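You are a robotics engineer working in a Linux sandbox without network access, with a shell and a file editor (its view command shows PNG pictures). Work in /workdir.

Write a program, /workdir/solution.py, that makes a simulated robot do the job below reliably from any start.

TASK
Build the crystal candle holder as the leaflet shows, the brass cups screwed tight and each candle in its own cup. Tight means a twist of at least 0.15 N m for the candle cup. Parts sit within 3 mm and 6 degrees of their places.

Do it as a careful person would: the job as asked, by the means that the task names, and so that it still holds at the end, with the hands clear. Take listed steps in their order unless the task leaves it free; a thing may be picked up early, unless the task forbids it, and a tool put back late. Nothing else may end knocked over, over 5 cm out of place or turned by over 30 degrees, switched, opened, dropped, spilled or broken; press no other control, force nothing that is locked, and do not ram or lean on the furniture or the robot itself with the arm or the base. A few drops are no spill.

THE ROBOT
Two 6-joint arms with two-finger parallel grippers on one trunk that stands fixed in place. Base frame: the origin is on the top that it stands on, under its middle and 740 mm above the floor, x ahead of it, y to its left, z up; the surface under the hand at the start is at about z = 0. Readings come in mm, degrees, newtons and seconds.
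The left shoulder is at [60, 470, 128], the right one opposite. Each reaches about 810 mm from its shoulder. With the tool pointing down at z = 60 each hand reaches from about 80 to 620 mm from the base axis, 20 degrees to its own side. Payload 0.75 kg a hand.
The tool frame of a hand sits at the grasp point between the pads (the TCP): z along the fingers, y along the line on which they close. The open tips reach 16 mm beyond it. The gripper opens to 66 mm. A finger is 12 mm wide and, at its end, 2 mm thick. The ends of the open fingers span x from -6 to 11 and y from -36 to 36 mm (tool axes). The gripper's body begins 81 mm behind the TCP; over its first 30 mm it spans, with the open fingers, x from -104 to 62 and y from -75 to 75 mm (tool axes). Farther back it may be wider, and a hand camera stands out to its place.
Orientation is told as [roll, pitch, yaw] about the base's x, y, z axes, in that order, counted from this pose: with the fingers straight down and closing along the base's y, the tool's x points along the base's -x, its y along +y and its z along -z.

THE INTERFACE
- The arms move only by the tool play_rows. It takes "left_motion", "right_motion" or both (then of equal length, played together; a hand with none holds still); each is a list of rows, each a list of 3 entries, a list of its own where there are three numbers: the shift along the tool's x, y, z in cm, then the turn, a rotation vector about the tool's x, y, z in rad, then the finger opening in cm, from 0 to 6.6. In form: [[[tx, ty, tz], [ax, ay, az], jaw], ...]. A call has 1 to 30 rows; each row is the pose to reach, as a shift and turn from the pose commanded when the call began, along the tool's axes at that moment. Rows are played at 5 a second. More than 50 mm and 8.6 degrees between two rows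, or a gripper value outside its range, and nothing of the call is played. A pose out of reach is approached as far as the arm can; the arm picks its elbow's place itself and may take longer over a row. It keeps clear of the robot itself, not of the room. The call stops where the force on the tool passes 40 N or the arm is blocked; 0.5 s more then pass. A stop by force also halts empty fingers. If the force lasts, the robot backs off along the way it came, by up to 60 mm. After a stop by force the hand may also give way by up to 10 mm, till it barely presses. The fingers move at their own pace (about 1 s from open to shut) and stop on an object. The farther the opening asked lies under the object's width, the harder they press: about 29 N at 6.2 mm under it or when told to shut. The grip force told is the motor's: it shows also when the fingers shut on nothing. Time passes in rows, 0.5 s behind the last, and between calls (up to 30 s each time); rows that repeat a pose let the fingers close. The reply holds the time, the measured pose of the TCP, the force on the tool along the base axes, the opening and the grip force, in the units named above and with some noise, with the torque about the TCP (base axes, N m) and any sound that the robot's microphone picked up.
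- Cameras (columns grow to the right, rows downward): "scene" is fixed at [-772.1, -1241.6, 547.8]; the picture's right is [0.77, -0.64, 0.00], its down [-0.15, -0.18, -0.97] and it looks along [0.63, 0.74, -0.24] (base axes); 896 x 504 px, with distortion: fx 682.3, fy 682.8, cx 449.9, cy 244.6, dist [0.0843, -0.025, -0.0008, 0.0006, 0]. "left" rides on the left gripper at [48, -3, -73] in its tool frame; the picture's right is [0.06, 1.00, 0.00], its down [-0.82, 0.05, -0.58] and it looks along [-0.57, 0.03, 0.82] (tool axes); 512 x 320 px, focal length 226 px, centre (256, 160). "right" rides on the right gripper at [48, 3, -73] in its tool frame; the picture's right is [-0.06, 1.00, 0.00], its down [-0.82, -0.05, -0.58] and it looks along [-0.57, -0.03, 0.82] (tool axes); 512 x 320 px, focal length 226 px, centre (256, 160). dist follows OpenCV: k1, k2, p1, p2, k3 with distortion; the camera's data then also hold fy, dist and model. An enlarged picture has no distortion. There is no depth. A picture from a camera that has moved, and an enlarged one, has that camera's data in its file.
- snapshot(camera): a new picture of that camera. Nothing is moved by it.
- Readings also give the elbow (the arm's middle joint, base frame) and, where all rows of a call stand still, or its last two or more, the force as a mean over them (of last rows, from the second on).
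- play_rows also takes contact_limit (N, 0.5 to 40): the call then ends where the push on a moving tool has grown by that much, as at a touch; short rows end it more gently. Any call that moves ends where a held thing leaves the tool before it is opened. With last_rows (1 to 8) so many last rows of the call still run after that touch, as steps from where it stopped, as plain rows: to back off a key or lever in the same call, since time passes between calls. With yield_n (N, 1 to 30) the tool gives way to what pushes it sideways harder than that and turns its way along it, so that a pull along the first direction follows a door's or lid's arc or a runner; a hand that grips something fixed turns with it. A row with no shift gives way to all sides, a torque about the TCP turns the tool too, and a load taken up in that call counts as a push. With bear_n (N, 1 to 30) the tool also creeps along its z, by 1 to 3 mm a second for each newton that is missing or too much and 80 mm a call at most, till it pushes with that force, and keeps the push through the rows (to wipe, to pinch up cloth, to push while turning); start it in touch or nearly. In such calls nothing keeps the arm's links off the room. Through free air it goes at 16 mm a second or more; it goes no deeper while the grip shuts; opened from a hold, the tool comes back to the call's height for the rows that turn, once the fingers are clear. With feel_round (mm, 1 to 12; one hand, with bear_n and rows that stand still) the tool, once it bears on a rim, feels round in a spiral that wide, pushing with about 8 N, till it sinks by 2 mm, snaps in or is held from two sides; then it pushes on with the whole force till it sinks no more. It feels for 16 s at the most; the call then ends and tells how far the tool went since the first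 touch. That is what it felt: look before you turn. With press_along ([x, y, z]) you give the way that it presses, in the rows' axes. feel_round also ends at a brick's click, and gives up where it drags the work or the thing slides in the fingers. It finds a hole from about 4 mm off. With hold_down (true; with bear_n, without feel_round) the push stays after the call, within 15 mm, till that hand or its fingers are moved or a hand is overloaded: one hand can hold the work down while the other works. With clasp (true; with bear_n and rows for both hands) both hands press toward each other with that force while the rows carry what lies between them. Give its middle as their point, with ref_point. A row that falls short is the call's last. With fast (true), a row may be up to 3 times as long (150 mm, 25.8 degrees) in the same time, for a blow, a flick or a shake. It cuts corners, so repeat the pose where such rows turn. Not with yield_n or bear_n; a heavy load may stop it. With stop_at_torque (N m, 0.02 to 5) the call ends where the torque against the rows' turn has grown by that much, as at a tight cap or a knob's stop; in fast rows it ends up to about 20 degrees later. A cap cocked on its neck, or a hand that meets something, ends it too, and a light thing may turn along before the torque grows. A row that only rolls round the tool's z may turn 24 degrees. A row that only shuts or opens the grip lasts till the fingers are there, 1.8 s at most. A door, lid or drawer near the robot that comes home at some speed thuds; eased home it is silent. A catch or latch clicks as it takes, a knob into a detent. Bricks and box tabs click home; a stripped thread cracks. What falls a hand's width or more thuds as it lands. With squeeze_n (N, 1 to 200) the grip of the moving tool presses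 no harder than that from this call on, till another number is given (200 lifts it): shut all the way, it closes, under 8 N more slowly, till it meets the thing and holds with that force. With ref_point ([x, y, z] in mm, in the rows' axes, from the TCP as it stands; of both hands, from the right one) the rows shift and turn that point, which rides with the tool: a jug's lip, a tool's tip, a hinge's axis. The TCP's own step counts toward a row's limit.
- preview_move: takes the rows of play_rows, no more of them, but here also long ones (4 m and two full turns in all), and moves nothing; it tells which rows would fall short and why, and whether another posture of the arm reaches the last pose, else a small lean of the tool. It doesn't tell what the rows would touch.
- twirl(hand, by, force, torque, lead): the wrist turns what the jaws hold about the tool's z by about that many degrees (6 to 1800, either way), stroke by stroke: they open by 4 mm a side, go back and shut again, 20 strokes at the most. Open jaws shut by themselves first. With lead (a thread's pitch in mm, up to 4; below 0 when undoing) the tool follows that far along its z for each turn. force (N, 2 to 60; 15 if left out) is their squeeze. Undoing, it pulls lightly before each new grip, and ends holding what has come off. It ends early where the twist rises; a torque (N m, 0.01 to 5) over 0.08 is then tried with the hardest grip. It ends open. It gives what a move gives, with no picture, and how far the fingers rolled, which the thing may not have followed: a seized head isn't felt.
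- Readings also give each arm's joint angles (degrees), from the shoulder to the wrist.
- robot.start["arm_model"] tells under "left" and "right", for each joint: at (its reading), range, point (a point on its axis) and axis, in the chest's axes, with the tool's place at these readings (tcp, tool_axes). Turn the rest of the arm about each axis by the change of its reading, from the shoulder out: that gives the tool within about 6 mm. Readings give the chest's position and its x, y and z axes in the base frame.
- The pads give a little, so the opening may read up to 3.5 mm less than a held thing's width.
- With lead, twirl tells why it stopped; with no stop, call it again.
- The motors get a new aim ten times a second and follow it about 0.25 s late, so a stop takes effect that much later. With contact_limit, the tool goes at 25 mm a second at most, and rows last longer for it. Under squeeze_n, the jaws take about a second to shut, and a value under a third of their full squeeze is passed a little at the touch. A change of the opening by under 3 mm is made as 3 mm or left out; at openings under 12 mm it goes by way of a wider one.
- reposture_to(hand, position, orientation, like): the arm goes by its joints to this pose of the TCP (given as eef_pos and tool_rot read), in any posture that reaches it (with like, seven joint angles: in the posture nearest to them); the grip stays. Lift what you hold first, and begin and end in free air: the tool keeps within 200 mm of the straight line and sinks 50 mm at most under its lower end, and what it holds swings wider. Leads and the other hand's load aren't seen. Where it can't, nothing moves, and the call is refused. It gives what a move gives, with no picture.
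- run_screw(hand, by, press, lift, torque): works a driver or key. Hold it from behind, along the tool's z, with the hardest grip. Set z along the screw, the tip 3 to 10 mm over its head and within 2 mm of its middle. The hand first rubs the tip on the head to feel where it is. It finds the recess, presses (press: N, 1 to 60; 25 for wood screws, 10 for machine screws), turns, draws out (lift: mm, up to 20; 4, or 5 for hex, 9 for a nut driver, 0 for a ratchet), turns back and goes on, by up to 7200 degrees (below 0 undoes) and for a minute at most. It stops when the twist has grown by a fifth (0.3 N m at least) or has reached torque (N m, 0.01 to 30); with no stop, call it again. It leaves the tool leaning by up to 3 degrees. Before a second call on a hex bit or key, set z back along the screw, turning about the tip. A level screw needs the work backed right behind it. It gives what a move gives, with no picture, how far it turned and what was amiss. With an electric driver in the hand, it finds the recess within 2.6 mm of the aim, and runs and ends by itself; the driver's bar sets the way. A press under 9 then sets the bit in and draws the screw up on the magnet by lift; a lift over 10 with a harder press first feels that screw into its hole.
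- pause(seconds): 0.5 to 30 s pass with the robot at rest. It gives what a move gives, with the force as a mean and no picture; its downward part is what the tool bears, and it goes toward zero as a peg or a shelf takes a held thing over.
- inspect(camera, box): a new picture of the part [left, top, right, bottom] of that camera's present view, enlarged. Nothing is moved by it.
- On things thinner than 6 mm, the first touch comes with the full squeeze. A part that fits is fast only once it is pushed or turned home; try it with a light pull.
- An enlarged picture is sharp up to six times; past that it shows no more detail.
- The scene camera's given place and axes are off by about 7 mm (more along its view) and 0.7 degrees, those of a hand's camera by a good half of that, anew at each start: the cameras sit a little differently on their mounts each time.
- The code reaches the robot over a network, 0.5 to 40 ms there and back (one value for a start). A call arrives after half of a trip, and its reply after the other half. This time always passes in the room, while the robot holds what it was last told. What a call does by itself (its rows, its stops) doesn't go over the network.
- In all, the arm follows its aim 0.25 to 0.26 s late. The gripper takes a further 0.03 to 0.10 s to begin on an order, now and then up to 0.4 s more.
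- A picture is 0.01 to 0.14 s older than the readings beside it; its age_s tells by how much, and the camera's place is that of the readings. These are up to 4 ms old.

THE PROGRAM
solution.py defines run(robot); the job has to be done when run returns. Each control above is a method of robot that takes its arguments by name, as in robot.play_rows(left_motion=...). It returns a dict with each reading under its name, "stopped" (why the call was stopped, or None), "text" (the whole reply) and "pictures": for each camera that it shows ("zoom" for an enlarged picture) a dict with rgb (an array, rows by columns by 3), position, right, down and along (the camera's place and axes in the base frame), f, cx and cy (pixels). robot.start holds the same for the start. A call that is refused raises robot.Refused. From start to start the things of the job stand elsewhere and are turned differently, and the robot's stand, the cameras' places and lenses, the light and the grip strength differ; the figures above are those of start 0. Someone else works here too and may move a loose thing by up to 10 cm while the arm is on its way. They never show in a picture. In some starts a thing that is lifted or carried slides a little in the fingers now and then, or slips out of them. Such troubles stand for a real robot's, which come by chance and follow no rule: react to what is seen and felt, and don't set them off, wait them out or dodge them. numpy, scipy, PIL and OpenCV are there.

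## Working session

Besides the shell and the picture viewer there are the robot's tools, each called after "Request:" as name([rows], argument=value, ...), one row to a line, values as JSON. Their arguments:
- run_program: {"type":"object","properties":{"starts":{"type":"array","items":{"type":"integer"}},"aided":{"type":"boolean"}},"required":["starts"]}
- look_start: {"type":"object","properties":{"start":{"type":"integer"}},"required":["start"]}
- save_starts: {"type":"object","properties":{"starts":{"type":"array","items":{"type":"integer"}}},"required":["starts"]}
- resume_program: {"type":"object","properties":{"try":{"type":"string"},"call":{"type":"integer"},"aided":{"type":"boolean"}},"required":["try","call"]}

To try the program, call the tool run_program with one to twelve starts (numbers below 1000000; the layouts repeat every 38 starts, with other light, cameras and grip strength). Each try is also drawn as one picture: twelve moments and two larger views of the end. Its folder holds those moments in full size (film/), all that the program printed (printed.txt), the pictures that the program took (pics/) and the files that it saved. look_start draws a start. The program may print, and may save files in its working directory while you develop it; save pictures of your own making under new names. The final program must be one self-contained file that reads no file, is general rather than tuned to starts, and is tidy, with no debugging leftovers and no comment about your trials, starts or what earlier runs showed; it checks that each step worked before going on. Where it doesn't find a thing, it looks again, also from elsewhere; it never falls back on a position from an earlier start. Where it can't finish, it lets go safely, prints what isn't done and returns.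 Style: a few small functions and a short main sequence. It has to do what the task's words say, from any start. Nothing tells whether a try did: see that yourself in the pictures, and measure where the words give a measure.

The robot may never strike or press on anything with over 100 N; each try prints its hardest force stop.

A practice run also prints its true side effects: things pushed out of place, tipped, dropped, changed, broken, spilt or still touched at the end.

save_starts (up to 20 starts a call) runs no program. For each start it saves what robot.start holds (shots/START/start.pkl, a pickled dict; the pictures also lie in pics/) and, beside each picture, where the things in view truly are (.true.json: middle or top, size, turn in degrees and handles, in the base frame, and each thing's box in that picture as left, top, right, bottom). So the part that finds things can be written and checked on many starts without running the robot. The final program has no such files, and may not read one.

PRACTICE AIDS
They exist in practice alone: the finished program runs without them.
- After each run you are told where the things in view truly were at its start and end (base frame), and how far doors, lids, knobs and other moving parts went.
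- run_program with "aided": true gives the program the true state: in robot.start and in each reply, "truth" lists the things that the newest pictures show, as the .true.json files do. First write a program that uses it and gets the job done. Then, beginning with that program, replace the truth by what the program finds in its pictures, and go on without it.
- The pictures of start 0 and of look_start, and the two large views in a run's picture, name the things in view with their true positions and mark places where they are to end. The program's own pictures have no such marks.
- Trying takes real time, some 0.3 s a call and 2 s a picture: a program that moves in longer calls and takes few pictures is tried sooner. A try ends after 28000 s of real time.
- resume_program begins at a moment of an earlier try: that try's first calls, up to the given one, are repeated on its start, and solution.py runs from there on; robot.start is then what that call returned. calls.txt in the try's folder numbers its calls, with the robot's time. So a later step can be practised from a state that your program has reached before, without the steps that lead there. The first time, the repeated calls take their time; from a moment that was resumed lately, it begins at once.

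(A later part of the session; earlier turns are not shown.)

```bash
cd /workdir; cat src/g_bench.py src/h_plan.py src/i_work.py
```

```text
# ---------------------------------------------------------------- what is where

STOCK = {BALL: 6, SPOOL: 3, DISH: 3, CUP: 3, CANDLE: 3}


class Bench:
    """The things on the bench, as far as the pictures have shown them."""

    def __init__(self, pictures):
        self.mat = find_mat(pictures)
        self.rods = find_rods(pictures, self.mat)
        self.candles = find_candles(pictures, self.mat)
        self.rack = np.mean([candle.centre for candle in self.candles.values()], axis=0)
        self.stacks = {name: [] for name in self.rods}
        self.seen = []
        self.take_stock(pictures)

    def take_stock(self, pictures):
        found = find_loose(pictures, self.mat, distances(plan_points(22.0), self.furniture()) > 10)
        self.seen = [part for part in found if distances(part.centre, self.furniture()) > part.shape.radius - 3]

    def loose(self, shape):
        """The likeliest of the parts seen, as many as there are left of their kind."""
        used = sum(part.shape is shape for stack in self.stacks.values() for part in stack)
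        return [part for part in self.seen if part.shape is shape][:STOCK[shape] - used]

    def furniture(self):
        """The base, the rack, the leaflet, the window, the wall, and the robot's mast and feet."""
        x, y, _ = self.rods["tall"].centre
        blocks = [block([x, y, 0], [0, 102, 29], 48), block([*self.rack[:2], 0], [23, 73, 38]),
                  block([x + 205, y + 8, 125], [12, 210, 155], R=turn(rad(30) * Y)),
                  box([x + 200, y - 200, 0], [x + 320, y + 220, 130]), box([x + 310, -900, 0], [1500, 900, 900]),
                  box([-900, y + 575, 0], [1500, 900, 900]), block([-5, 0, 0], [0, 0, 600], 50)]
        for x, y, _ in SHOULDER.values():
            blocks += [block([x, y, 0], [0, 0, 28], 105), block([x, y, 0], [0, 0, 175], 58),
                       block([x - 110, y, 0], [70, 75, 90])]
        return blocks

    def ground(self):
        return [box([-900, -900, -100], [1500, 900, 0]), box([*self.mat[0], -100], [*self.mat[1], MAT_TOP])]

    def obstacles(self, arm, without=None):
        parts = [part for shape in STOCK for part in self.loose(shape)] + list(self.candles.values())
        parts += [part for stack in self.stacks.values() for part in stack] + list(self.rods.values())
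        parts += [Part(COLLAR, [*rod.centre[:2], COLLAR_TOP]) for rod in self.rods.values()]
        other_arm = block(-SHOULDER[arm.side] * Y, [600, 120, 600])
        return self.furniture() + self.ground() + [other_arm] + [envelope(p) for p in parts if p is not without]

    def seat(self, shape, rod):
        """Where the next part on this rod belongs."""
        rise = {BALL: 38, SPOOL: 14, DISH: 8, CUP: 14}
        floor = COLLAR_TOP + sum(rise[part.shape] for part in self.stacks[rod])
        return Part(shape, [*self.rods[rod].centre[:2], floor - shape.bottom])

    def rod_under(self, goal):
        return next((name for name, rod in self.rods.items() if norm(rod.centre[:2] - goal.centre[:2]) < 10), None)

    def entry(self, goal):
        """How far above its goal a part meets the rod's tip or the cup's rim."""
        rod = self.rod_under(goal)
        if rod is None:
            return 0.0
        return 20.0 if goal.shape is CANDLE else self.rods[rod].centre[2] - goal.centre[2] - goal.shape.bottom

    def free_spots(self, shape):
        """The shape, standing at places with room round them; first those that both arms reach."""
        places = PLAN[::5, ::5].reshape(-1, 2)
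        places = places[np.all([level(self.mat, places + step) == level(self.mat, places) for step in (-35, 35)], 0)]
        things = self.furniture() + [envelope(part) for kind in STOCK for part in self.loose(kind)]
        room = distances(np.c_[places, np.full(len(places), 20.0)], things) - shape.radius
        far = np.max([norm(places - shoulder[:2], axis=1) for shoulder in SHOULDER.values()], axis=0)
        spots = []
        for i in np.argsort(far - 3 * np.minimum(room, 60) + 2 * np.maximum(0, 160 - norm(places, axis=1))):
            if room[i] > 20 and places[i, 0] > 60 and all(norm(places[i] - spot) > 45 for spot in spots):
                spots.append(places[i])
        return [resting(shape, spot, level(self.mat, spot)) for spot in spots]

    def replace(self, old, new):
        """Note that a part has turned up elsewhere, or (None) is no longer loose."""
        self.seen = [new] * (new is not None and new.shape is not CANDLE) + [part for part in self.seen if part is not old]
        self.candles = {colour: new if candle is old else candle for colour, candle in self.candles.items()
                        if new or candle is not old}


# ---------------------------------------------------------------- choosing how to hold a part

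# A grip: the height on the part's axis and the depth between the fingers at which it is held,
# and the angle between the two. Grips at a slant let a rod pass the gripper's body and give more reach.
SLANTS = (0, 15, -15, 25, -30, 35, 45, 55)
GRIPS = {BALL: [(0, 4, slant) for slant in SLANTS], SPOOL: [(3, 9, slant) for slant in SLANTS],
         DISH: [(4.2, 9, slant) for slant in SLANTS], CUP: [(7, 7, slant) for slant in SLANTS],
         CANDLE: [(22, 4, slant) for slant in SLANTS]}
SCREWING_GRIPS = [(height, 0, slant) for height in (8, 19) for slant in (0, 3, 6)]
AZIMUTHS = rad(np.arange(0, 360, 15))
LOOK_BACK, LIFT, HOVER = 65.0, 35.0, 12.0


def backed(T, distance):
    return shifted(T, -distance * T[:3, 2])


def opening(shape):
    return min(OPEN, 2 * shape.radius + 14)


def grasp_pose(part, grip, azimuth):
    height, depth, slant = grip
    lean = turn(np.arctan2(part.axis[1], part.axis[0]) * UP) @ turn(angle(part.axis, UP) * Y)
    R = lean @ turn(azimuth * UP) @ turn(-rad(slant) * Y) @ DOWN
    return frame(part.centre + height * part.axis - depth * R[:, 2], R)


def ease(arm, poses, jaw, blocks):
    """How comfortably the arm takes these poses: up to 1, and 0 where it cannot."""
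    way = np.array([arm.joints(T) for T in poses])
    slack = joint_room(way).min()
    if slack < 3 or np.abs(np.diff(way, axis=0)).max() > 1:
        return 0.0
    tips, rest = (room.min() for room in clearances(arm, way, hand_spheres(jaw), blocks))
    if tips < 1 or rest < 3:
        return 0.0
    return min(1, slack / 18) * min(1, 0.3 + rest / 22) * min(1, 0.6 + tips / 15)


def near(blocks, point):
    """The blocks that matter for work at this point: those close by, and the tall ones."""
    return [b for b in blocks if distances(point, [b]) < 200 or b[2] + b[5] > 80]


def holding(held, goal, azimuth):
    """The tool pose that stands the held part (given in the tool's axes) upright at the goal."""
    R = turn(azimuth * UP) @ swing(DOWN @ held.axis, UP) @ DOWN
    return frame(goal.centre - R @ held.centre, R)


def ways_to_take(bench, arm, part, grip):
    """The tool poses in which the arm can take the part with this grip, each with its ease."""
    blocks, ways = near(bench.obstacles(arm, without=part), part.centre), []
    sides = [part, Part(part.shape, part.centre, -part.axis)] if part.shape in (BALL, SPOOL) else [part]
    for T in (grasp_pose(side, grip, azimuth) for side in sides if side.axis[2] > -0.7 for azimuth in AZIMUTHS):
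        if T[2, 2] < -0.5:
            poses = [backed(T, LOOK_BACK), backed(T, 30), backed(T, 12), T, shifted(T, LIFT * UP)]
            ways.append((ease(arm, poses, opening(part.shape), blocks), T))
    return [way for way in ways if way[0] > 0]


def way_to_put(bench, arm, held, goal):
    """The ease and the azimuth of the best way to bring the held part down to its goal."""
    blocks, ways = near(bench.obstacles(arm), goal.centre), []
    for azimuth in AZIMUTHS:
        T = holding(held, goal, azimuth)
        poses = [shifted(T, up * UP) for up in np.linspace(bench.entry(goal) + HOVER, 0, 4)]
        ways.append((ease(arm, poses + [backed(T, 20), backed(T, 45)], opening(goal.shape), blocks), azimuth))
    return max(ways)


Plan = collections.namedtuple("Plan", "ease arm part pose goal")


def plans(bench, arms, parts, goal, grips):
    """Ways to bring one of the parts to the goal in one go, easiest first."""
    found = []
    for arm, grip in itertools.product(arms, grips):
        held = goal.moved(inverse(grasp_pose(goal, grip, 0)))
        put_ease = way_to_put(bench, arm, held, goal)[0] * (1 - 0.002 * abs(grip[2] - 10))
        for part in parts if put_ease > 0 else ():
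            found += [Plan(put_ease * take_ease, arm, part, T, goal) for take_ease, T in ways_to_take(bench, arm, part, grip)]
    return sorted(found, key=lambda plan: -plan.ease)


def detours(bench, arms, parts, goal, grips):
    """Ways to stand one of the parts on a free spot from which it can be brought to the goal."""
    found = []
    for spot in bench.free_spots(goal.shape)[:12]:
        onward = plans(bench, arms, [spot], goal, grips)
        if onward:
            first = plans(bench, arms, parts, spot, GRIPS[goal.shape])
            found += [plan._replace(ease=plan.ease * onward[0].ease) for plan in first]
            if first and first[0].ease * onward[0].ease > 0.6:
                break
    return sorted(found, key=lambda plan: -plan.ease)


def choose(bench, arms, parts, goal, grips):
    """A plan that the robot accepts, with the route to its first look."""
    def in_order():
        direct = plans(bench, arms, parts, goal, grips)
        yield from [plan for plan in direct if plan.ease > 0.3][:30]
        yield from detours(bench, arms, parts, goal, grips)[:60]
        yield from [plan for plan in direct if plan.ease <= 0.3][:30]

    for plan in in_order():
        arm, look = plan.arm, backed(plan.pose, LOOK_BACK)
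        arm.jaw = opening(goal.shape)
        for route in itertools.islice(routes(arm, arm.joints(look), hand_spheres(OPEN), bench.obstacles(arm)), 1):
            if arm.may_go([*spaced(route), *arm.line(look, plan.pose)]):
                return plan, route
    raise Trouble(f"no {goal.shape.name} is within reach")


# ---------------------------------------------------------------- handling the parts

class Replan(Trouble):
    """A part lies otherwise than was thought."""


def travel(bench, arm, goal, held=None):
    """Go to these joint readings, clear of everything."""
    for route in itertools.islice(routes(arm, goal, hand_spheres(arm.jaw, held), bench.obstacles(arm)), 12):
        if arm.may_go(spaced(route)):
            return arm.follow(route[1:])
    raise Trouble(f"the {arm.side} arm has no free way")


def park(bench, arm):
    if np.abs(arm.joints() - PARKED).max() > rad(3):
        arm.anchor()
        travel(bench, arm, PARKED)


def check_width(arm, shape):
    if not -5 < arm.width() - 2 * shape.radius < 2.5:
        raise Trouble(f"the {arm.side} hand does not hold the {shape.name}")


def take(bench, plan, route):
    """Look at the part on the way in, grip it and lift it. Returns it in the tool's axes."""
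    arm, part, T, pictures = plan.arm, plan.part, plan.pose, []
    arm.follow(route[1:])
    for back in (LOOK_BACK, 25):
        arm.settle(backed(T, back), within=4)
        pictures.append(arm.look_at(part.centre, part.shape.radius + 20))
        seen = locate(bench, part, pictures)
        R = swing(part.axis * np.sign(part.axis @ seen.axis), seen.axis)
        T, part = frame(seen.centre + R @ (T[:3, 3] - part.centre), R @ T[:3, :3]), seen
    arm.straight(T, step=8)
    arm.settle(T, within=0.8)
    arm.set_jaw(0)
    check_width(arm, part.shape)
    held = part.moved(inverse(arm.pose()))
    held.axis = -held.axis * np.sign(held.axis[2])
    held.centre[1] = 0
    bench.replace(part, None)
    arm.straight(shifted(T, LIFT * UP), step=10)
    return held


def locate(bench, part, pictures):
    """The part as these close pictures show it."""
    if part.shape is CANDLE:
        seen = fit([part], pictures, freedom([1.5, 1.5, 0.3], 0.01))[0]
    else:
        seen = examine([part.shape], part.centre[:2], bench.mat, pictures, reach=10)
    if seen.score < 0.17:
        bench.replace(part, None)
        raise Trouble(f"a {part.shape.name} is no longer where it was seen")
    bench.replace(part, seen)
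    alike = abs(seen.axis @ part.axis) if part.shape in (BALL, SPOOL) else seen.axis @ part.axis
    if norm(seen.centre - part.centre) > 6 or alike < np.cos(rad(12)):
        raise Replan(f"a {part.shape.name} lies otherwise")
    return seen


def look_in_hand(arm, held):
    """Where the part now sits between the fingers."""
    check_width(arm, held.shape)
    picture = arm.look_at(apply(arm.pose(), held.centre), max(held.shape.radius, held.shape.top) + 10)
    R = picture.tool[:3, :3].T
    spread = np.block([[R * [[2], [0.5], [2]], np.zeros((3, 3))], [np.zeros((2, 3)), R[:2] * [[0.015], [0.05]]]])
    return fit([held.moved(picture.tool)], [picture], spread)[0].moved(inverse(picture.tool))


def let_go(arm, shape):
    arm.set_jaw(opening(shape))
    arm.straight(backed(arm.pose(), 45), step=10)


def put(bench, arm, held, goal):
    """Bring the held part down to its goal: onto a rod, into a cup, or on the bench."""
    def above(height):
        return shifted(holding(held, goal, azimuth), height * UP)

    def height():
        return apply(arm.pose(), held.centre)[2] - goal.centre[2]

    entry, (_, azimuth) = bench.entry(goal), way_to_put(bench, arm, held, goal)
    travel(bench, arm, arm.joints(above(entry + HOVER)), held)
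    held = look_in_hand(arm, held)
    arm.straight(above(entry + 5), step=4)
    arm.settle(above(entry + 2), within=0.5)
    if goal.shape is CUP and entry:
        return screw(arm, held, goal, above)
    arm.straight(above(max(entry - 10, -1)), step=2)
    if height() > max(entry - 5, 2):
        raise Trouble(f"the {goal.shape.name} does not go on")
    arm.straight(above(-1), step=7)
    held = look_in_hand(arm, held)
    if height() > 2.5:
        raise Trouble(f"the {goal.shape.name} does not go down")
    let_go(arm, goal.shape)


def screw(arm, held, goal, above):
    arm.straight(above(3), step=2)
    for _ in range(3):
        arm.call("twirl", hand=arm.side, by=1800, force=15, torque=0.25, lead=1.0)
        print(arm.reading["text"])
        arm.look_at(goal.centre, 40)
        if "twist" in arm.reading["text"] or arm.reading["stopped"]:
            break
    arm.jaw = opening(CUP)
    arm.anchor()
    let_go(arm, CUP)


def assemble(bench, arms, shape, rod, colour=None):
    """Put the next part on this rod."""
    goal = bench.seat(shape, rod)
    for _ in range(6):
        parts = [bench.candles[colour]] if colour else bench.loose(shape)
        plan, route = choose(bench, arms, parts, goal, SCREWING_GRIPS if shape is CUP else GRIPS[shape])
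        for other in arms:
            if other is not plan.arm and np.abs(other.joints() - PARKED).max() > rad(3):
                park(bench, other)
                plan.arm.anchor()
        try:
            put(bench, plan.arm, take(bench, plan, route), plan.goal)
        except Replan:
            continue
        if plan.goal is goal:
            return bench.stacks[rod].append(goal)
        bench.replace(None, plan.goal)
    raise Trouble("failed")


STEPS = [(BALL, "tall"), (BALL, "medium"), (BALL, "short"), (SPOOL, "tall"), (SPOOL, "medium"), (BALL, "tall"),
         (BALL, "medium"), (SPOOL, "tall"), (BALL, "tall"), (DISH, "tall"), (DISH, "medium"), (DISH, "short"),
         (CUP, "short"), (CUP, "medium"), (CUP, "tall"),
         (CANDLE, "short", "pink"), (CANDLE, "medium", "green"), (CANDLE, "tall", "cream")]


def run(robot):
    arms = [Arm(robot, side) for side in SHOULDER]
    for arm in arms:
        arm.anchor()
        arm.follow([arm.joints() + rad([0, -25, 25, 0, 0, 0]) * (arm.joints()[2] < rad(50))])
        arm.straight(shifted(arm.pose(), UP * max(0, 280 - arm.pose()[2, 3])))
        arm.follow([PARKED])
    pictures = []
    for arm in arms:
        views = survey(arm)
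        calibrate(arm, views)
        pictures += views
    align(arms, pictures)
    bench = Bench(pictures)
    for step in STEPS:
        assemble(bench, arms, *step)
    for arm in arms:
        park(bench, arm)
```

```bash
cd /workdir; cat src/c_calib.py src/d_shape.py src/e_room.py
```

```text
# ---------------------------------------------------------------- calibration on the mat's grid

MAT_TOP, GRID = 9.0, 20.0
SURVEY = {
    "left": [[-3, -13, 86, -25, 89, -155], [-52, -15, 101, -22, 70, -128], [-12, -12, 80, -3, 110, 13],
             [-36, -9, 85, 33, 102, 58], [-28, 9, 57, -15, 106, 95], [-61, -14, 87, -16, 106, 70],
             [-62, -13, 81, 2, 111, 127], [-67, -14, 93, 27, 78, 136], [-2, -29, 103, -11, 109, 80]],
    "right": [[27, -33, 100, 0, 108, -71], [84, -20, 97, -31, 84, -111], [51, 8, 57, 4, 111, -70],
              [29, 11, 57, 11, 109, -3], [62, -28, 98, 19, 111, 24], [48, -27, 106, 32, 84, 85],
              [42, 16, 54, 31, 105, 141], [43, 7, 64, -7, 81, 139], [5, -23, 103, 29, 77, 126]]}
PARKED = rad([0, -15, 90, 0, 100, 0])
ERROR_SPREAD = np.r_[rad([3, 0.7, 0.7, 5, 4, 3]), 15, 15, 1, 4, 4, 4, rad([0.4, 0.4, 0.3, 0.5, 0.5])]


def mat_colour(rgb):
    r, g, b = cv2.split(cv2.GaussianBlur(rgb.astype(np.float32), (0, 0), 2))
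    total = r + g + b + 1
    return ((g - r) / total > 0.06) & ((g - b) / total > -0.05) & (total > 90)


def grid_marks(picture):
    """Pieces of the mat's thin light lines: both ends of each, as rays in the camera's axes."""
    grey = cv2.GaussianBlur(np.log(picture.rgb.sum(2, dtype=np.float32) + 20), (0, 0), 1.5)
    gx, gy, xx, xy, yy = (cv2.Sobel(grey, cv2.CV_32F, a, b) / (8 if a + b == 1 else 4)
                          for a, b in ((1, 0), (0, 1), (2, 0), (1, 1), (0, 2)))
    spread = np.hypot((xx - yy) / 2, xy)
    crest, flank = (xx + yy) / 2 - spread, (xx + yy) / 2 + spread
    normal = np.exp(0.5j * np.arctan2(-2 * xy, yy - xx))
    off = -(gx * normal.real + gy * normal.imag) / np.minimum(crest, -1e-6)
    on = cv2.erode(mat_colour(picture.rgb) * picture.seamless, np.ones((9, 9))) > 0
    on &= (crest < -0.004) & (np.abs(flank) < -0.3 * crest) & (np.abs(off) < 0.7)
    count, label = cv2.connectedComponents(on.astype(np.uint8))
    v, u = np.nonzero(on)
    point, label = u + 1j * v + (off * normal)[on], label[on]
    size = np.bincount(label, minlength=count)

    def mean(values):
        return (np.bincount(label, values.real, count) + 1j * np.bincount(label, values.imag, count)) / np.maximum(size, 1)

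    middle = mean(point)
    along, scatter = mean((point - middle[label]) ** 2), mean(np.abs(point - middle[label]) ** 2).real
    good = (np.abs(along) > 16) & (scatter - np.abs(along) < 0.5)
    ends = (middle + np.sqrt(3 * along) * [[-1], [1]] - complex(*picture.centre))[:, good].T / picture.f
    return np.stack([ends.real, ends.imag, np.ones(ends.shape)], axis=-1)


def calibrate(arm, pictures):
    """Fit the arm's errors so that the grid is square and regular in all views.

    Returns the share of the marks that then lie on the grid."""
    marks = [(picture, grid_marks(picture)) for picture in pictures]

    def on_mat(error):
        arm.error = error
        ends = []
        for picture, rays in marks:
            picture.place(arm)
            rays = rays @ picture.pose[:3, :3].T
            ends.append(picture.eye[:2] + rays[..., :2] * (MAT_TOP - picture.eye[2]) / np.minimum(rays[..., 2:], -0.05))
        return np.concatenate(ends)

    def bearings(error):
        return np.angle(np.diff(on_mat(error), axis=1)[:, 0] @ [1, 1j])

    def places(error):
        return on_mat(error)[square, :, family[square]]

    def misfit(ends):
        return np.r_[(ends.mean(1) + GRID / 2) % GRID - GRID / 2, ends[:, 0] - ends[:, 1]]

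    def fit(residual, error, scales):
        for scale in scales:
            error = gauss_newton(residual, error, ERROR_SPREAD, scale, weight=0.5)
        return error

    def scales(widths):
        return [np.repeat([width, 0.3], square.sum()) for width in widths]

    level = fit(lambda error: np.sin(4 * bearings(error)) / 4, np.zeros(17), [0.3, 0.1, 0.04, 0.02])
    square = np.abs(np.sin(2 * bearings(level))) < 0.15
    family = (np.abs(np.cos(bearings(level))) > 0.7).astype(int)
    at_level, slopes = places(level), jacobian(places, level, ERROR_SPREAD)

    def roughly(error):
        return misfit(at_level + slopes @ ((error - level) / ERROR_SPREAD))

    doubt = ERROR_SPREAD * np.r_[0.2, 0.5, 0.5, 0.02, 0.05, 0.2, 0.5, 0.5, np.ones(4), np.zeros(5)]
    guesses = level + np.random.default_rng(0).normal(size=(40, 17)) * doubt
    best = min((fit(roughly, guess, scales([5, 2])) for guess in guesses),
               key=lambda error: np.minimum(np.abs(roughly(error)), 2).sum())
    error = fit(lambda error: misfit(places(error)), best, scales([2, 1, 0.5]))
    error[6:8] = (error[6:8] + GRID / 2) % GRID - GRID / 2
    share = np.mean(np.abs(misfit(places(error))[:square.sum()]) < 1)
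    for picture in pictures:
        picture.place(arm)
    return share


def jacobian(function, x, steps):
    y = function(x)
    return np.stack([function(x + 1e-4 * step) - y for step in np.diag(steps)], axis=-1) / 1e-4


def gauss_newton(residual, x, spread, scale, weight=1.0, rounds=3):
    """Robust least squares; x is expected within `spread` of zero, residuals within `scale`."""
    for _ in range(rounds):
        r, J = residual(x) / scale, jacobian(lambda x: residual(x) / scale, x, spread)
        w = weight / (1 + r * r) ** 1.5
        x = x - spread * np.linalg.solve(J.T @ (J * w[:, None]) + np.eye(len(x)), J.T @ (w * r) + x / spread)
    return x


def survey(arm):
    """Pictures of the arm's half of the bench, from high up."""
    views = []
    for posture in SURVEY[arm.side]:
        arm.follow([rad(posture)], step=35)
        views.append(arm.look_around())
    arm.follow([PARKED])
    return views


# ---------------------------------------------------------------- the parts, and fitting them to pictures

class Shape:
    """A solid of revolution. Its outline (radius, height) runs from the top's inside round to the bottom's."""

    def __init__(self, name, outline, smooth=False):
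        self.name, self.outline, self.smooth = name, np.array(outline, float), smooth
        self.radius, self.top = self.outline.max(0)
        self.bottom = self.outline[:, 1].min()
        self.solid = np.zeros((int((self.top - self.bottom) * 4) + 4, int(self.radius * 4) + 3), np.uint8)
        cv2.fillPoly(self.solid, [np.round(self.cell(*self.outline.T)).astype(np.int32)], 1)
        self.solid = cv2.erode(self.solid, np.ones((3, 3)))

    def cell(self, r, z):
        return np.stack([r, z - self.bottom + 0.25], axis=-1) * 4

    def hides(self, points, eye):
        """Which of these points the solid hides from the eye (all in its own axes)."""
        way = points[:, None] + unit(eye - points)[:, None] * np.linspace(0.8, 7.5, 28)[:, None] ** 2
        cells = np.round(self.cell(norm(way[..., :2], axis=-1), way[..., 2])).astype(int)
        cells = np.clip(cells, 0, np.array(self.solid.shape[::-1]) - 1)
        return self.solid[cells[..., 1], cells[..., 0]].any(1)

    @functools.cache
    def contour(self, distance, elevation):
        """Points on the edges seen from an eye in the x-z plane, each with the edge's direction (n by 6)."""
        return self.edges(distance * np.array([np.cos(elevation), 0, np.sin(elevation)]))

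    def edges(self, eye):
        pieces = [flanks(a, b, eye) for a, b in itertools.pairwise(self.outline) if b[1] < a[1]]
        for i in np.nonzero(self.outline[:, 0])[0]:
            circle = ring(*self.outline[i])
            if self.smooth:
                circle = circle[faces(circle, *self.outline[i - 1:i + 1], eye) != faces(circle, *self.outline[i:i + 2], eye)]
            pieces.append(circle)
        edges = np.concatenate(pieces)
        return edges[~self.hides(edges[:, :3], eye)]


class Ball(Shape):
    """A glass ball with two flats and a bore: its silhouette and the bore are what shows."""

    def edges(self, eye):
        near, a = self.radius / norm(eye), np.linspace(0, 2 * np.pi, 120, endpoint=False)[:, None]
        outward = np.cos(a) * Y + np.sin(a) * np.cross(unit(eye), Y)
        circle = np.c_[self.radius * (near * unit(eye) + np.sqrt(1 - near ** 2) * outward), np.cross(unit(eye), outward)]
        flats = np.r_[ring(*self.outline[0]), ring(*self.outline[-1])]
        rims = (np.sign(flats[:, 2]) * eye[2] > self.top) != (flats[:, :3] @ eye > self.radius ** 2)
        return np.r_[circle[np.abs(circle[:, 2]) < self.top], flats[rims], flanks((3.6, 18), (3.6, -18), eye),
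                     ring(4.6, self.top), ring(4.6, self.bottom)]


def ring(r, z):
    a = np.linspace(0, 2 * np.pi, int(np.clip(3 * r, 12, 60)), endpoint=False)
    return np.c_[r * np.cos(a), r * np.sin(a), z + 0 * a, -np.sin(a), np.cos(a), 0 * a]


def faces(circle, a, b, eye):
    """Where on this circle the cone from outline point a to b is turned toward the eye."""
    normals = (a[1] - b[1]) * unit(circle[:, :3] * [1, 1, 0]) + (b[0] - a[0]) * UP
    return (normals * (eye - circle[:, :3])).sum(1) > 0


def flanks(a, b, eye):
    """The two straight silhouette lines of the cone from outline point a to b."""
    cosine = (a[0] + (b[0] - a[0]) * (eye[2] - a[1]) / (b[1] - a[1])) / (eye[0] + 1e-9)
    if abs(cosine) >= 1:
        return np.zeros((0, 6))
    start, end = (np.array([r * cosine, r * np.sqrt(1 - cosine ** 2), z]) for r, z in (a, b))
    count = int(norm(np.cross(end - start, unit(eye))) / 2 + 0.5)
    line = np.c_[np.linspace(start, end, 2 * count + 1)[1::2], np.tile(unit(end - start), (count, 1))]
    return np.r_[line, line * [1, -1, 1, 1, -1, 1]]


BALL = Ball("ball", [(12, 19), (22.5, 0), (12, -19)])
SPOOL = Shape("spool", [(3.6, 6), (4.6, 7), (12, 7), (13, 4), (10.3, 0.5), (10.3, -0.5), (13, -4), (12, -7),
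                        (4.6, -7), (3.6, -6)])
DISH = Shape("dish", [(3.6, 0), (4.6, 1), (21, 1), (25.5, 7), (27, 7), (27, 1.5), (13, -5), (12, -7),
                      (4.6, -7), (3.6, -6)])
CUP = Shape("cup", [(0, -3), (11.2, -3), (11.2, 15.5), (12.4, 17), (14.9, 17), (14.9, -5), (10.6, -17),
                    (4.5, -17), (3.3, -15.8), (0, -9)])
CANDLE = Shape("candle", [(0, 45), (3.5, 45), (10.5, 35), (10.5, -45), (0, -45)], smooth=True)
COLLAR = Shape("collar", [(3, 0), (14.5, 0), (14.5, -2), (12, -6), (19, -10.5), (19, -14), (0, -14)])
RODS = {name: Shape("rod", [(0, 0), (2.2, 0), (3, -0.8), (3, -length), (0, -length)])
        for name, length in dict(medium=107, tall=159, short=55).items()}


class Part:
    """A shape at a place."""

    def __init__(self, shape, centre, axis=UP, score=0.0):
        self.shape, self.centre, self.axis, self.score = shape, np.array(centre, float), axis, score

    def moved(self, T):
        return Part(self.shape, apply(T, self.centre), T[:3, :3] @ self.axis, self.score)

    def nudged(self, step):
        """Shifted by the first three numbers and turned by the last three."""
        return Part(self.shape, self.centre + step[:3], turn(step[3:]) @ self.axis)

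    def contour(self, eye):
        sight = eye - self.centre
        level = unit(sight - sight @ self.axis * self.axis + 1e-3 * across(self.axis)[0])
        axes = np.array([level, np.cross(self.axis, level), self.axis])
        elevation = np.round((np.pi / 2 - angle(sight, self.axis)) / 0.04) * 0.04
        edges = self.shape.contour(np.exp(np.round(np.log(norm(sight)) * 8) / 8), elevation)
        return self.centre + edges[:, :3] @ axes, edges[:, 3:] @ axes


def agreement(parts, pictures, steps, blur):
    """How well the pictures' edges follow the parts' (0 to 1) after each of these small common steps."""
    total, count = np.zeros(len(steps)), 0
    middle = np.mean([part.centre for part in parts], axis=0)
    for picture in pictures:
        points, alongs = (np.concatenate(v) for v in zip(*(part.contour(picture.eye) for part in parts)))
        shown = picture.shows(points)
        if shown.sum() < 8:
            continue
        points, alongs = points[shown], alongs[shown]
        pixels = picture.project(points)
        direction = unit(picture.project(points + 0.1 * alongs) - pixels) @ [1, 1j]
        motions = np.r_[np.repeat(np.eye(3)[:, None], len(points), 1), np.cross(np.eye(3)[:, None], points - middle)]
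        slopes = (picture.project(points + 1e-3 * motions) - pixels) / 1e-3
        places = pixels + np.tensordot(steps, slopes, 1)
        edges = picture.edges_at(places, blur * np.median(norm(slopes[:3], axis=-1).max(0)))
        total -= (edges @ np.conj(direction) ** 2).real
        count += len(points)
    return total / max(count, 30)


def fit(parts, pictures, spread, rounds=12, finest=0.1):
    """Move the parts together, by about the spread (6 by n) at most, until they match the pictures."""
    random, spread = np.random.default_rng(0), np.atleast_2d(spread)
    reach = max(part.shape.radius for part in parts)
    done, width = np.zeros(len(spread)), np.eye(len(spread))
    for _ in range(rounds):
        tries = random.normal(size=(300, len(spread))) @ width
        steps = tries @ spread
        blur = max(finest, 0.3 * (steps * np.r_[1, 1, 1, np.full(3, reach)]).std(0).max())
        scores = agreement(parts, pictures, steps, blur)
        scores -= 0.005 * scores.max() * norm(done + tries, axis=1) ** 2
        best = tries[np.argsort(-scores)[:20]]
        done += best.mean(0)
        width = np.linalg.cholesky(0.8 * np.atleast_2d(np.cov(best.T)) + 0.2 * width.T @ width).T
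        step, middle = best.mean(0) @ spread, np.mean([part.centre for part in parts], axis=0)
        move = frame(middle + step[:3] - turn(step[3:]) @ middle, turn(step[3:]))
        parts = [part.moved(move) for part in parts]
    for part in parts:
        part.score = agreement([part], pictures, np.zeros((1, 6)), finest)[0]
    return parts


def freedom(shift, tilt=0.0, axis=UP):
    """A spread for `fit`: shifts along x, y and z, and tilts of the axis."""
    rows = np.r_[np.c_[np.diag(np.broadcast_to(shift, 3)), np.zeros((3, 3))],
                 np.c_[np.zeros((2, 3)), tilt * np.array(across(axis))]]
    return rows[rows.any(1)]




# ---------------------------------------------------------------- keeping clear of things

def block(centre, half, radius=0.0, R=np.eye(3)):
    """A box, widened in its own plan by a radius: with no half sizes in x and y, a cylinder."""
    return np.r_[centre, half, radius, R.ravel()]


def box(low, high):
    return block(np.add(low, high) / 2, np.subtract(high, low) / 2)


def envelope(part):
    shape = part.shape
    middle = part.centre + part.axis * (shape.top + shape.bottom) / 2
    return block(middle, [0, 0, (shape.top - shape.bottom) / 2], shape.radius, swing(UP, part.axis))


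def distances(points, blocks):
    """How far each point lies outside the nearest block."""
    nearest = np.full(points.shape[:-1], np.inf)
    for b in blocks:
        x, y, z = np.moveaxis(np.abs((points - b[:3]) @ b[7:].reshape(3, 3)) - b[3:6], -1, 0)
        flat = np.hypot(np.maximum(x, 0), np.maximum(y, 0)) + np.minimum(np.maximum(x, y), 0) - b[6]
        outside = np.hypot(np.maximum(flat, 0), np.maximum(z, 0)) + np.minimum(np.maximum(flat, z), 0)
        nearest = np.minimum(nearest, outside)
    return nearest


def hand_spheres(jaw, held=None):
    """Spheres (x, y, z, radius in the tool's axes) that cover the hand and what it holds."""
    finger = [(-3.5, 3.5, 1.5, 13.5, 2.5), (-5, 5.5, 4, 6, 4), (-7.5, 8, 7.5, -5, 6), (-10, 11, 11, -16, 8),
              (-13, 15, 14, -28, 10), (-14, 18, 17, -42, 12), (-10, 12, 17, -58, 13), (-10, 12, 17, -74, 13)]
    spheres = [(x, side * (jaw / 2 + y), z, r) for *xs, y, z, r in finger for x in xs for side in (-1, 1)]
    spheres += [(x, y, -92, 13) for x in (-11, 11) for y in np.linspace(-63, 63, 9)]
    spheres += [(0, 0, z, 32) for z in (-115, -150, -190)] + [(52, 0, -84, 15), (32, 0, -87, 7)]
    spheres += [(x, y, z, 17) for x, z in ((-102, -112), (-80, -122)) for y in (-10, 10)]
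    spheres += [(-55, 0, -130, 18), (-30, 0, -95, 10)]
    if held:
        u, v = across(held.axis)
        ring = [0 * u] + [held.shape.radius * (np.cos(a) * u + np.sin(a) * v) for a in np.arange(8) * np.pi / 4]
        levels = np.linspace(held.shape.bottom, held.shape.top, 3)
        spheres += [(*(held.centre + z * held.axis + out), 0) for z in levels for out in ring]
    return np.array(spheres, float)


def clearances(arm, way, spheres, blocks):
    """For each of these joint readings, the room left round the fingertips and round the rest of the arm."""
    centres = []
    for q in way:
        tool, joints, _ = chain(arm.side, q + arm.error[:6])
        centres.append(np.r_[apply(tool, spheres[:, :3]), np.linspace(joints[2], joints[3], 8)])
    room = distances(apply(arm.base(), centres), blocks) - np.r_[spheres[:, 3], 50, np.full(7, 32)]
    return room[:, :8].min(1), room[:, 8:].min(1)


def joint_room(q):
    """How far, in degrees, the joints are from the ends of their ranges."""
    return np.degrees(np.minimum(q - LOWEST, HIGHEST - q).min(axis=-1))


def spaced(corners):
    """Joint readings close to each other along straight pieces."""
    reach = np.array([550, 600, 450, 220, 220, 120])
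    return np.concatenate([np.linspace(a, b, int(norm((b - a) * reach) / 15) + 2) for a, b in zip(corners, corners[1:])])


def routes(arm, goal, spheres, blocks, margin=22.0):
    """Clear ways to the goal (joint readings), each given by its corners: first the plain ones."""
    start, random = arm.joints(), np.random.default_rng(0)
    ends = np.minimum(*clearances(arm, [start, goal], spheres, blocks)) - 2

    def raised(q, lift, scatter):
        return arm.joints(shifted(arm.pose_at(q), lift * UP)) + random.normal(size=6) * scatter

    plain = sorted(itertools.product((0, 50, 110, 180, 260), repeat=2), key=sum)
    wild = [(*random.uniform(0, 260, 2), rad(scatter)) for scatter in np.linspace(3, 25, 300)]
    for first, last, scatter in [(*lifts, 0) for lifts in plain] + wild:
        corners = np.clip([raised(start, first, scatter), raised(goal, last, scatter)], LOWEST + 0.05, HIGHEST - 0.02)
        way = spaced([start, *corners, goal])
        gone = np.r_[0, np.cumsum(norm(np.diff([forward(arm.side, q)[:3, 3] for q in way], axis=0), axis=1))]
        needed = np.minimum(margin, np.minimum(ends[0] + 0.15 * gone, ends[1] + 0.15 * (gone[-1] - gone)))
        if np.all(np.minimum(*clearances(arm, way, spheres, blocks)) > needed):
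            yield [start, *corners, goal]
```

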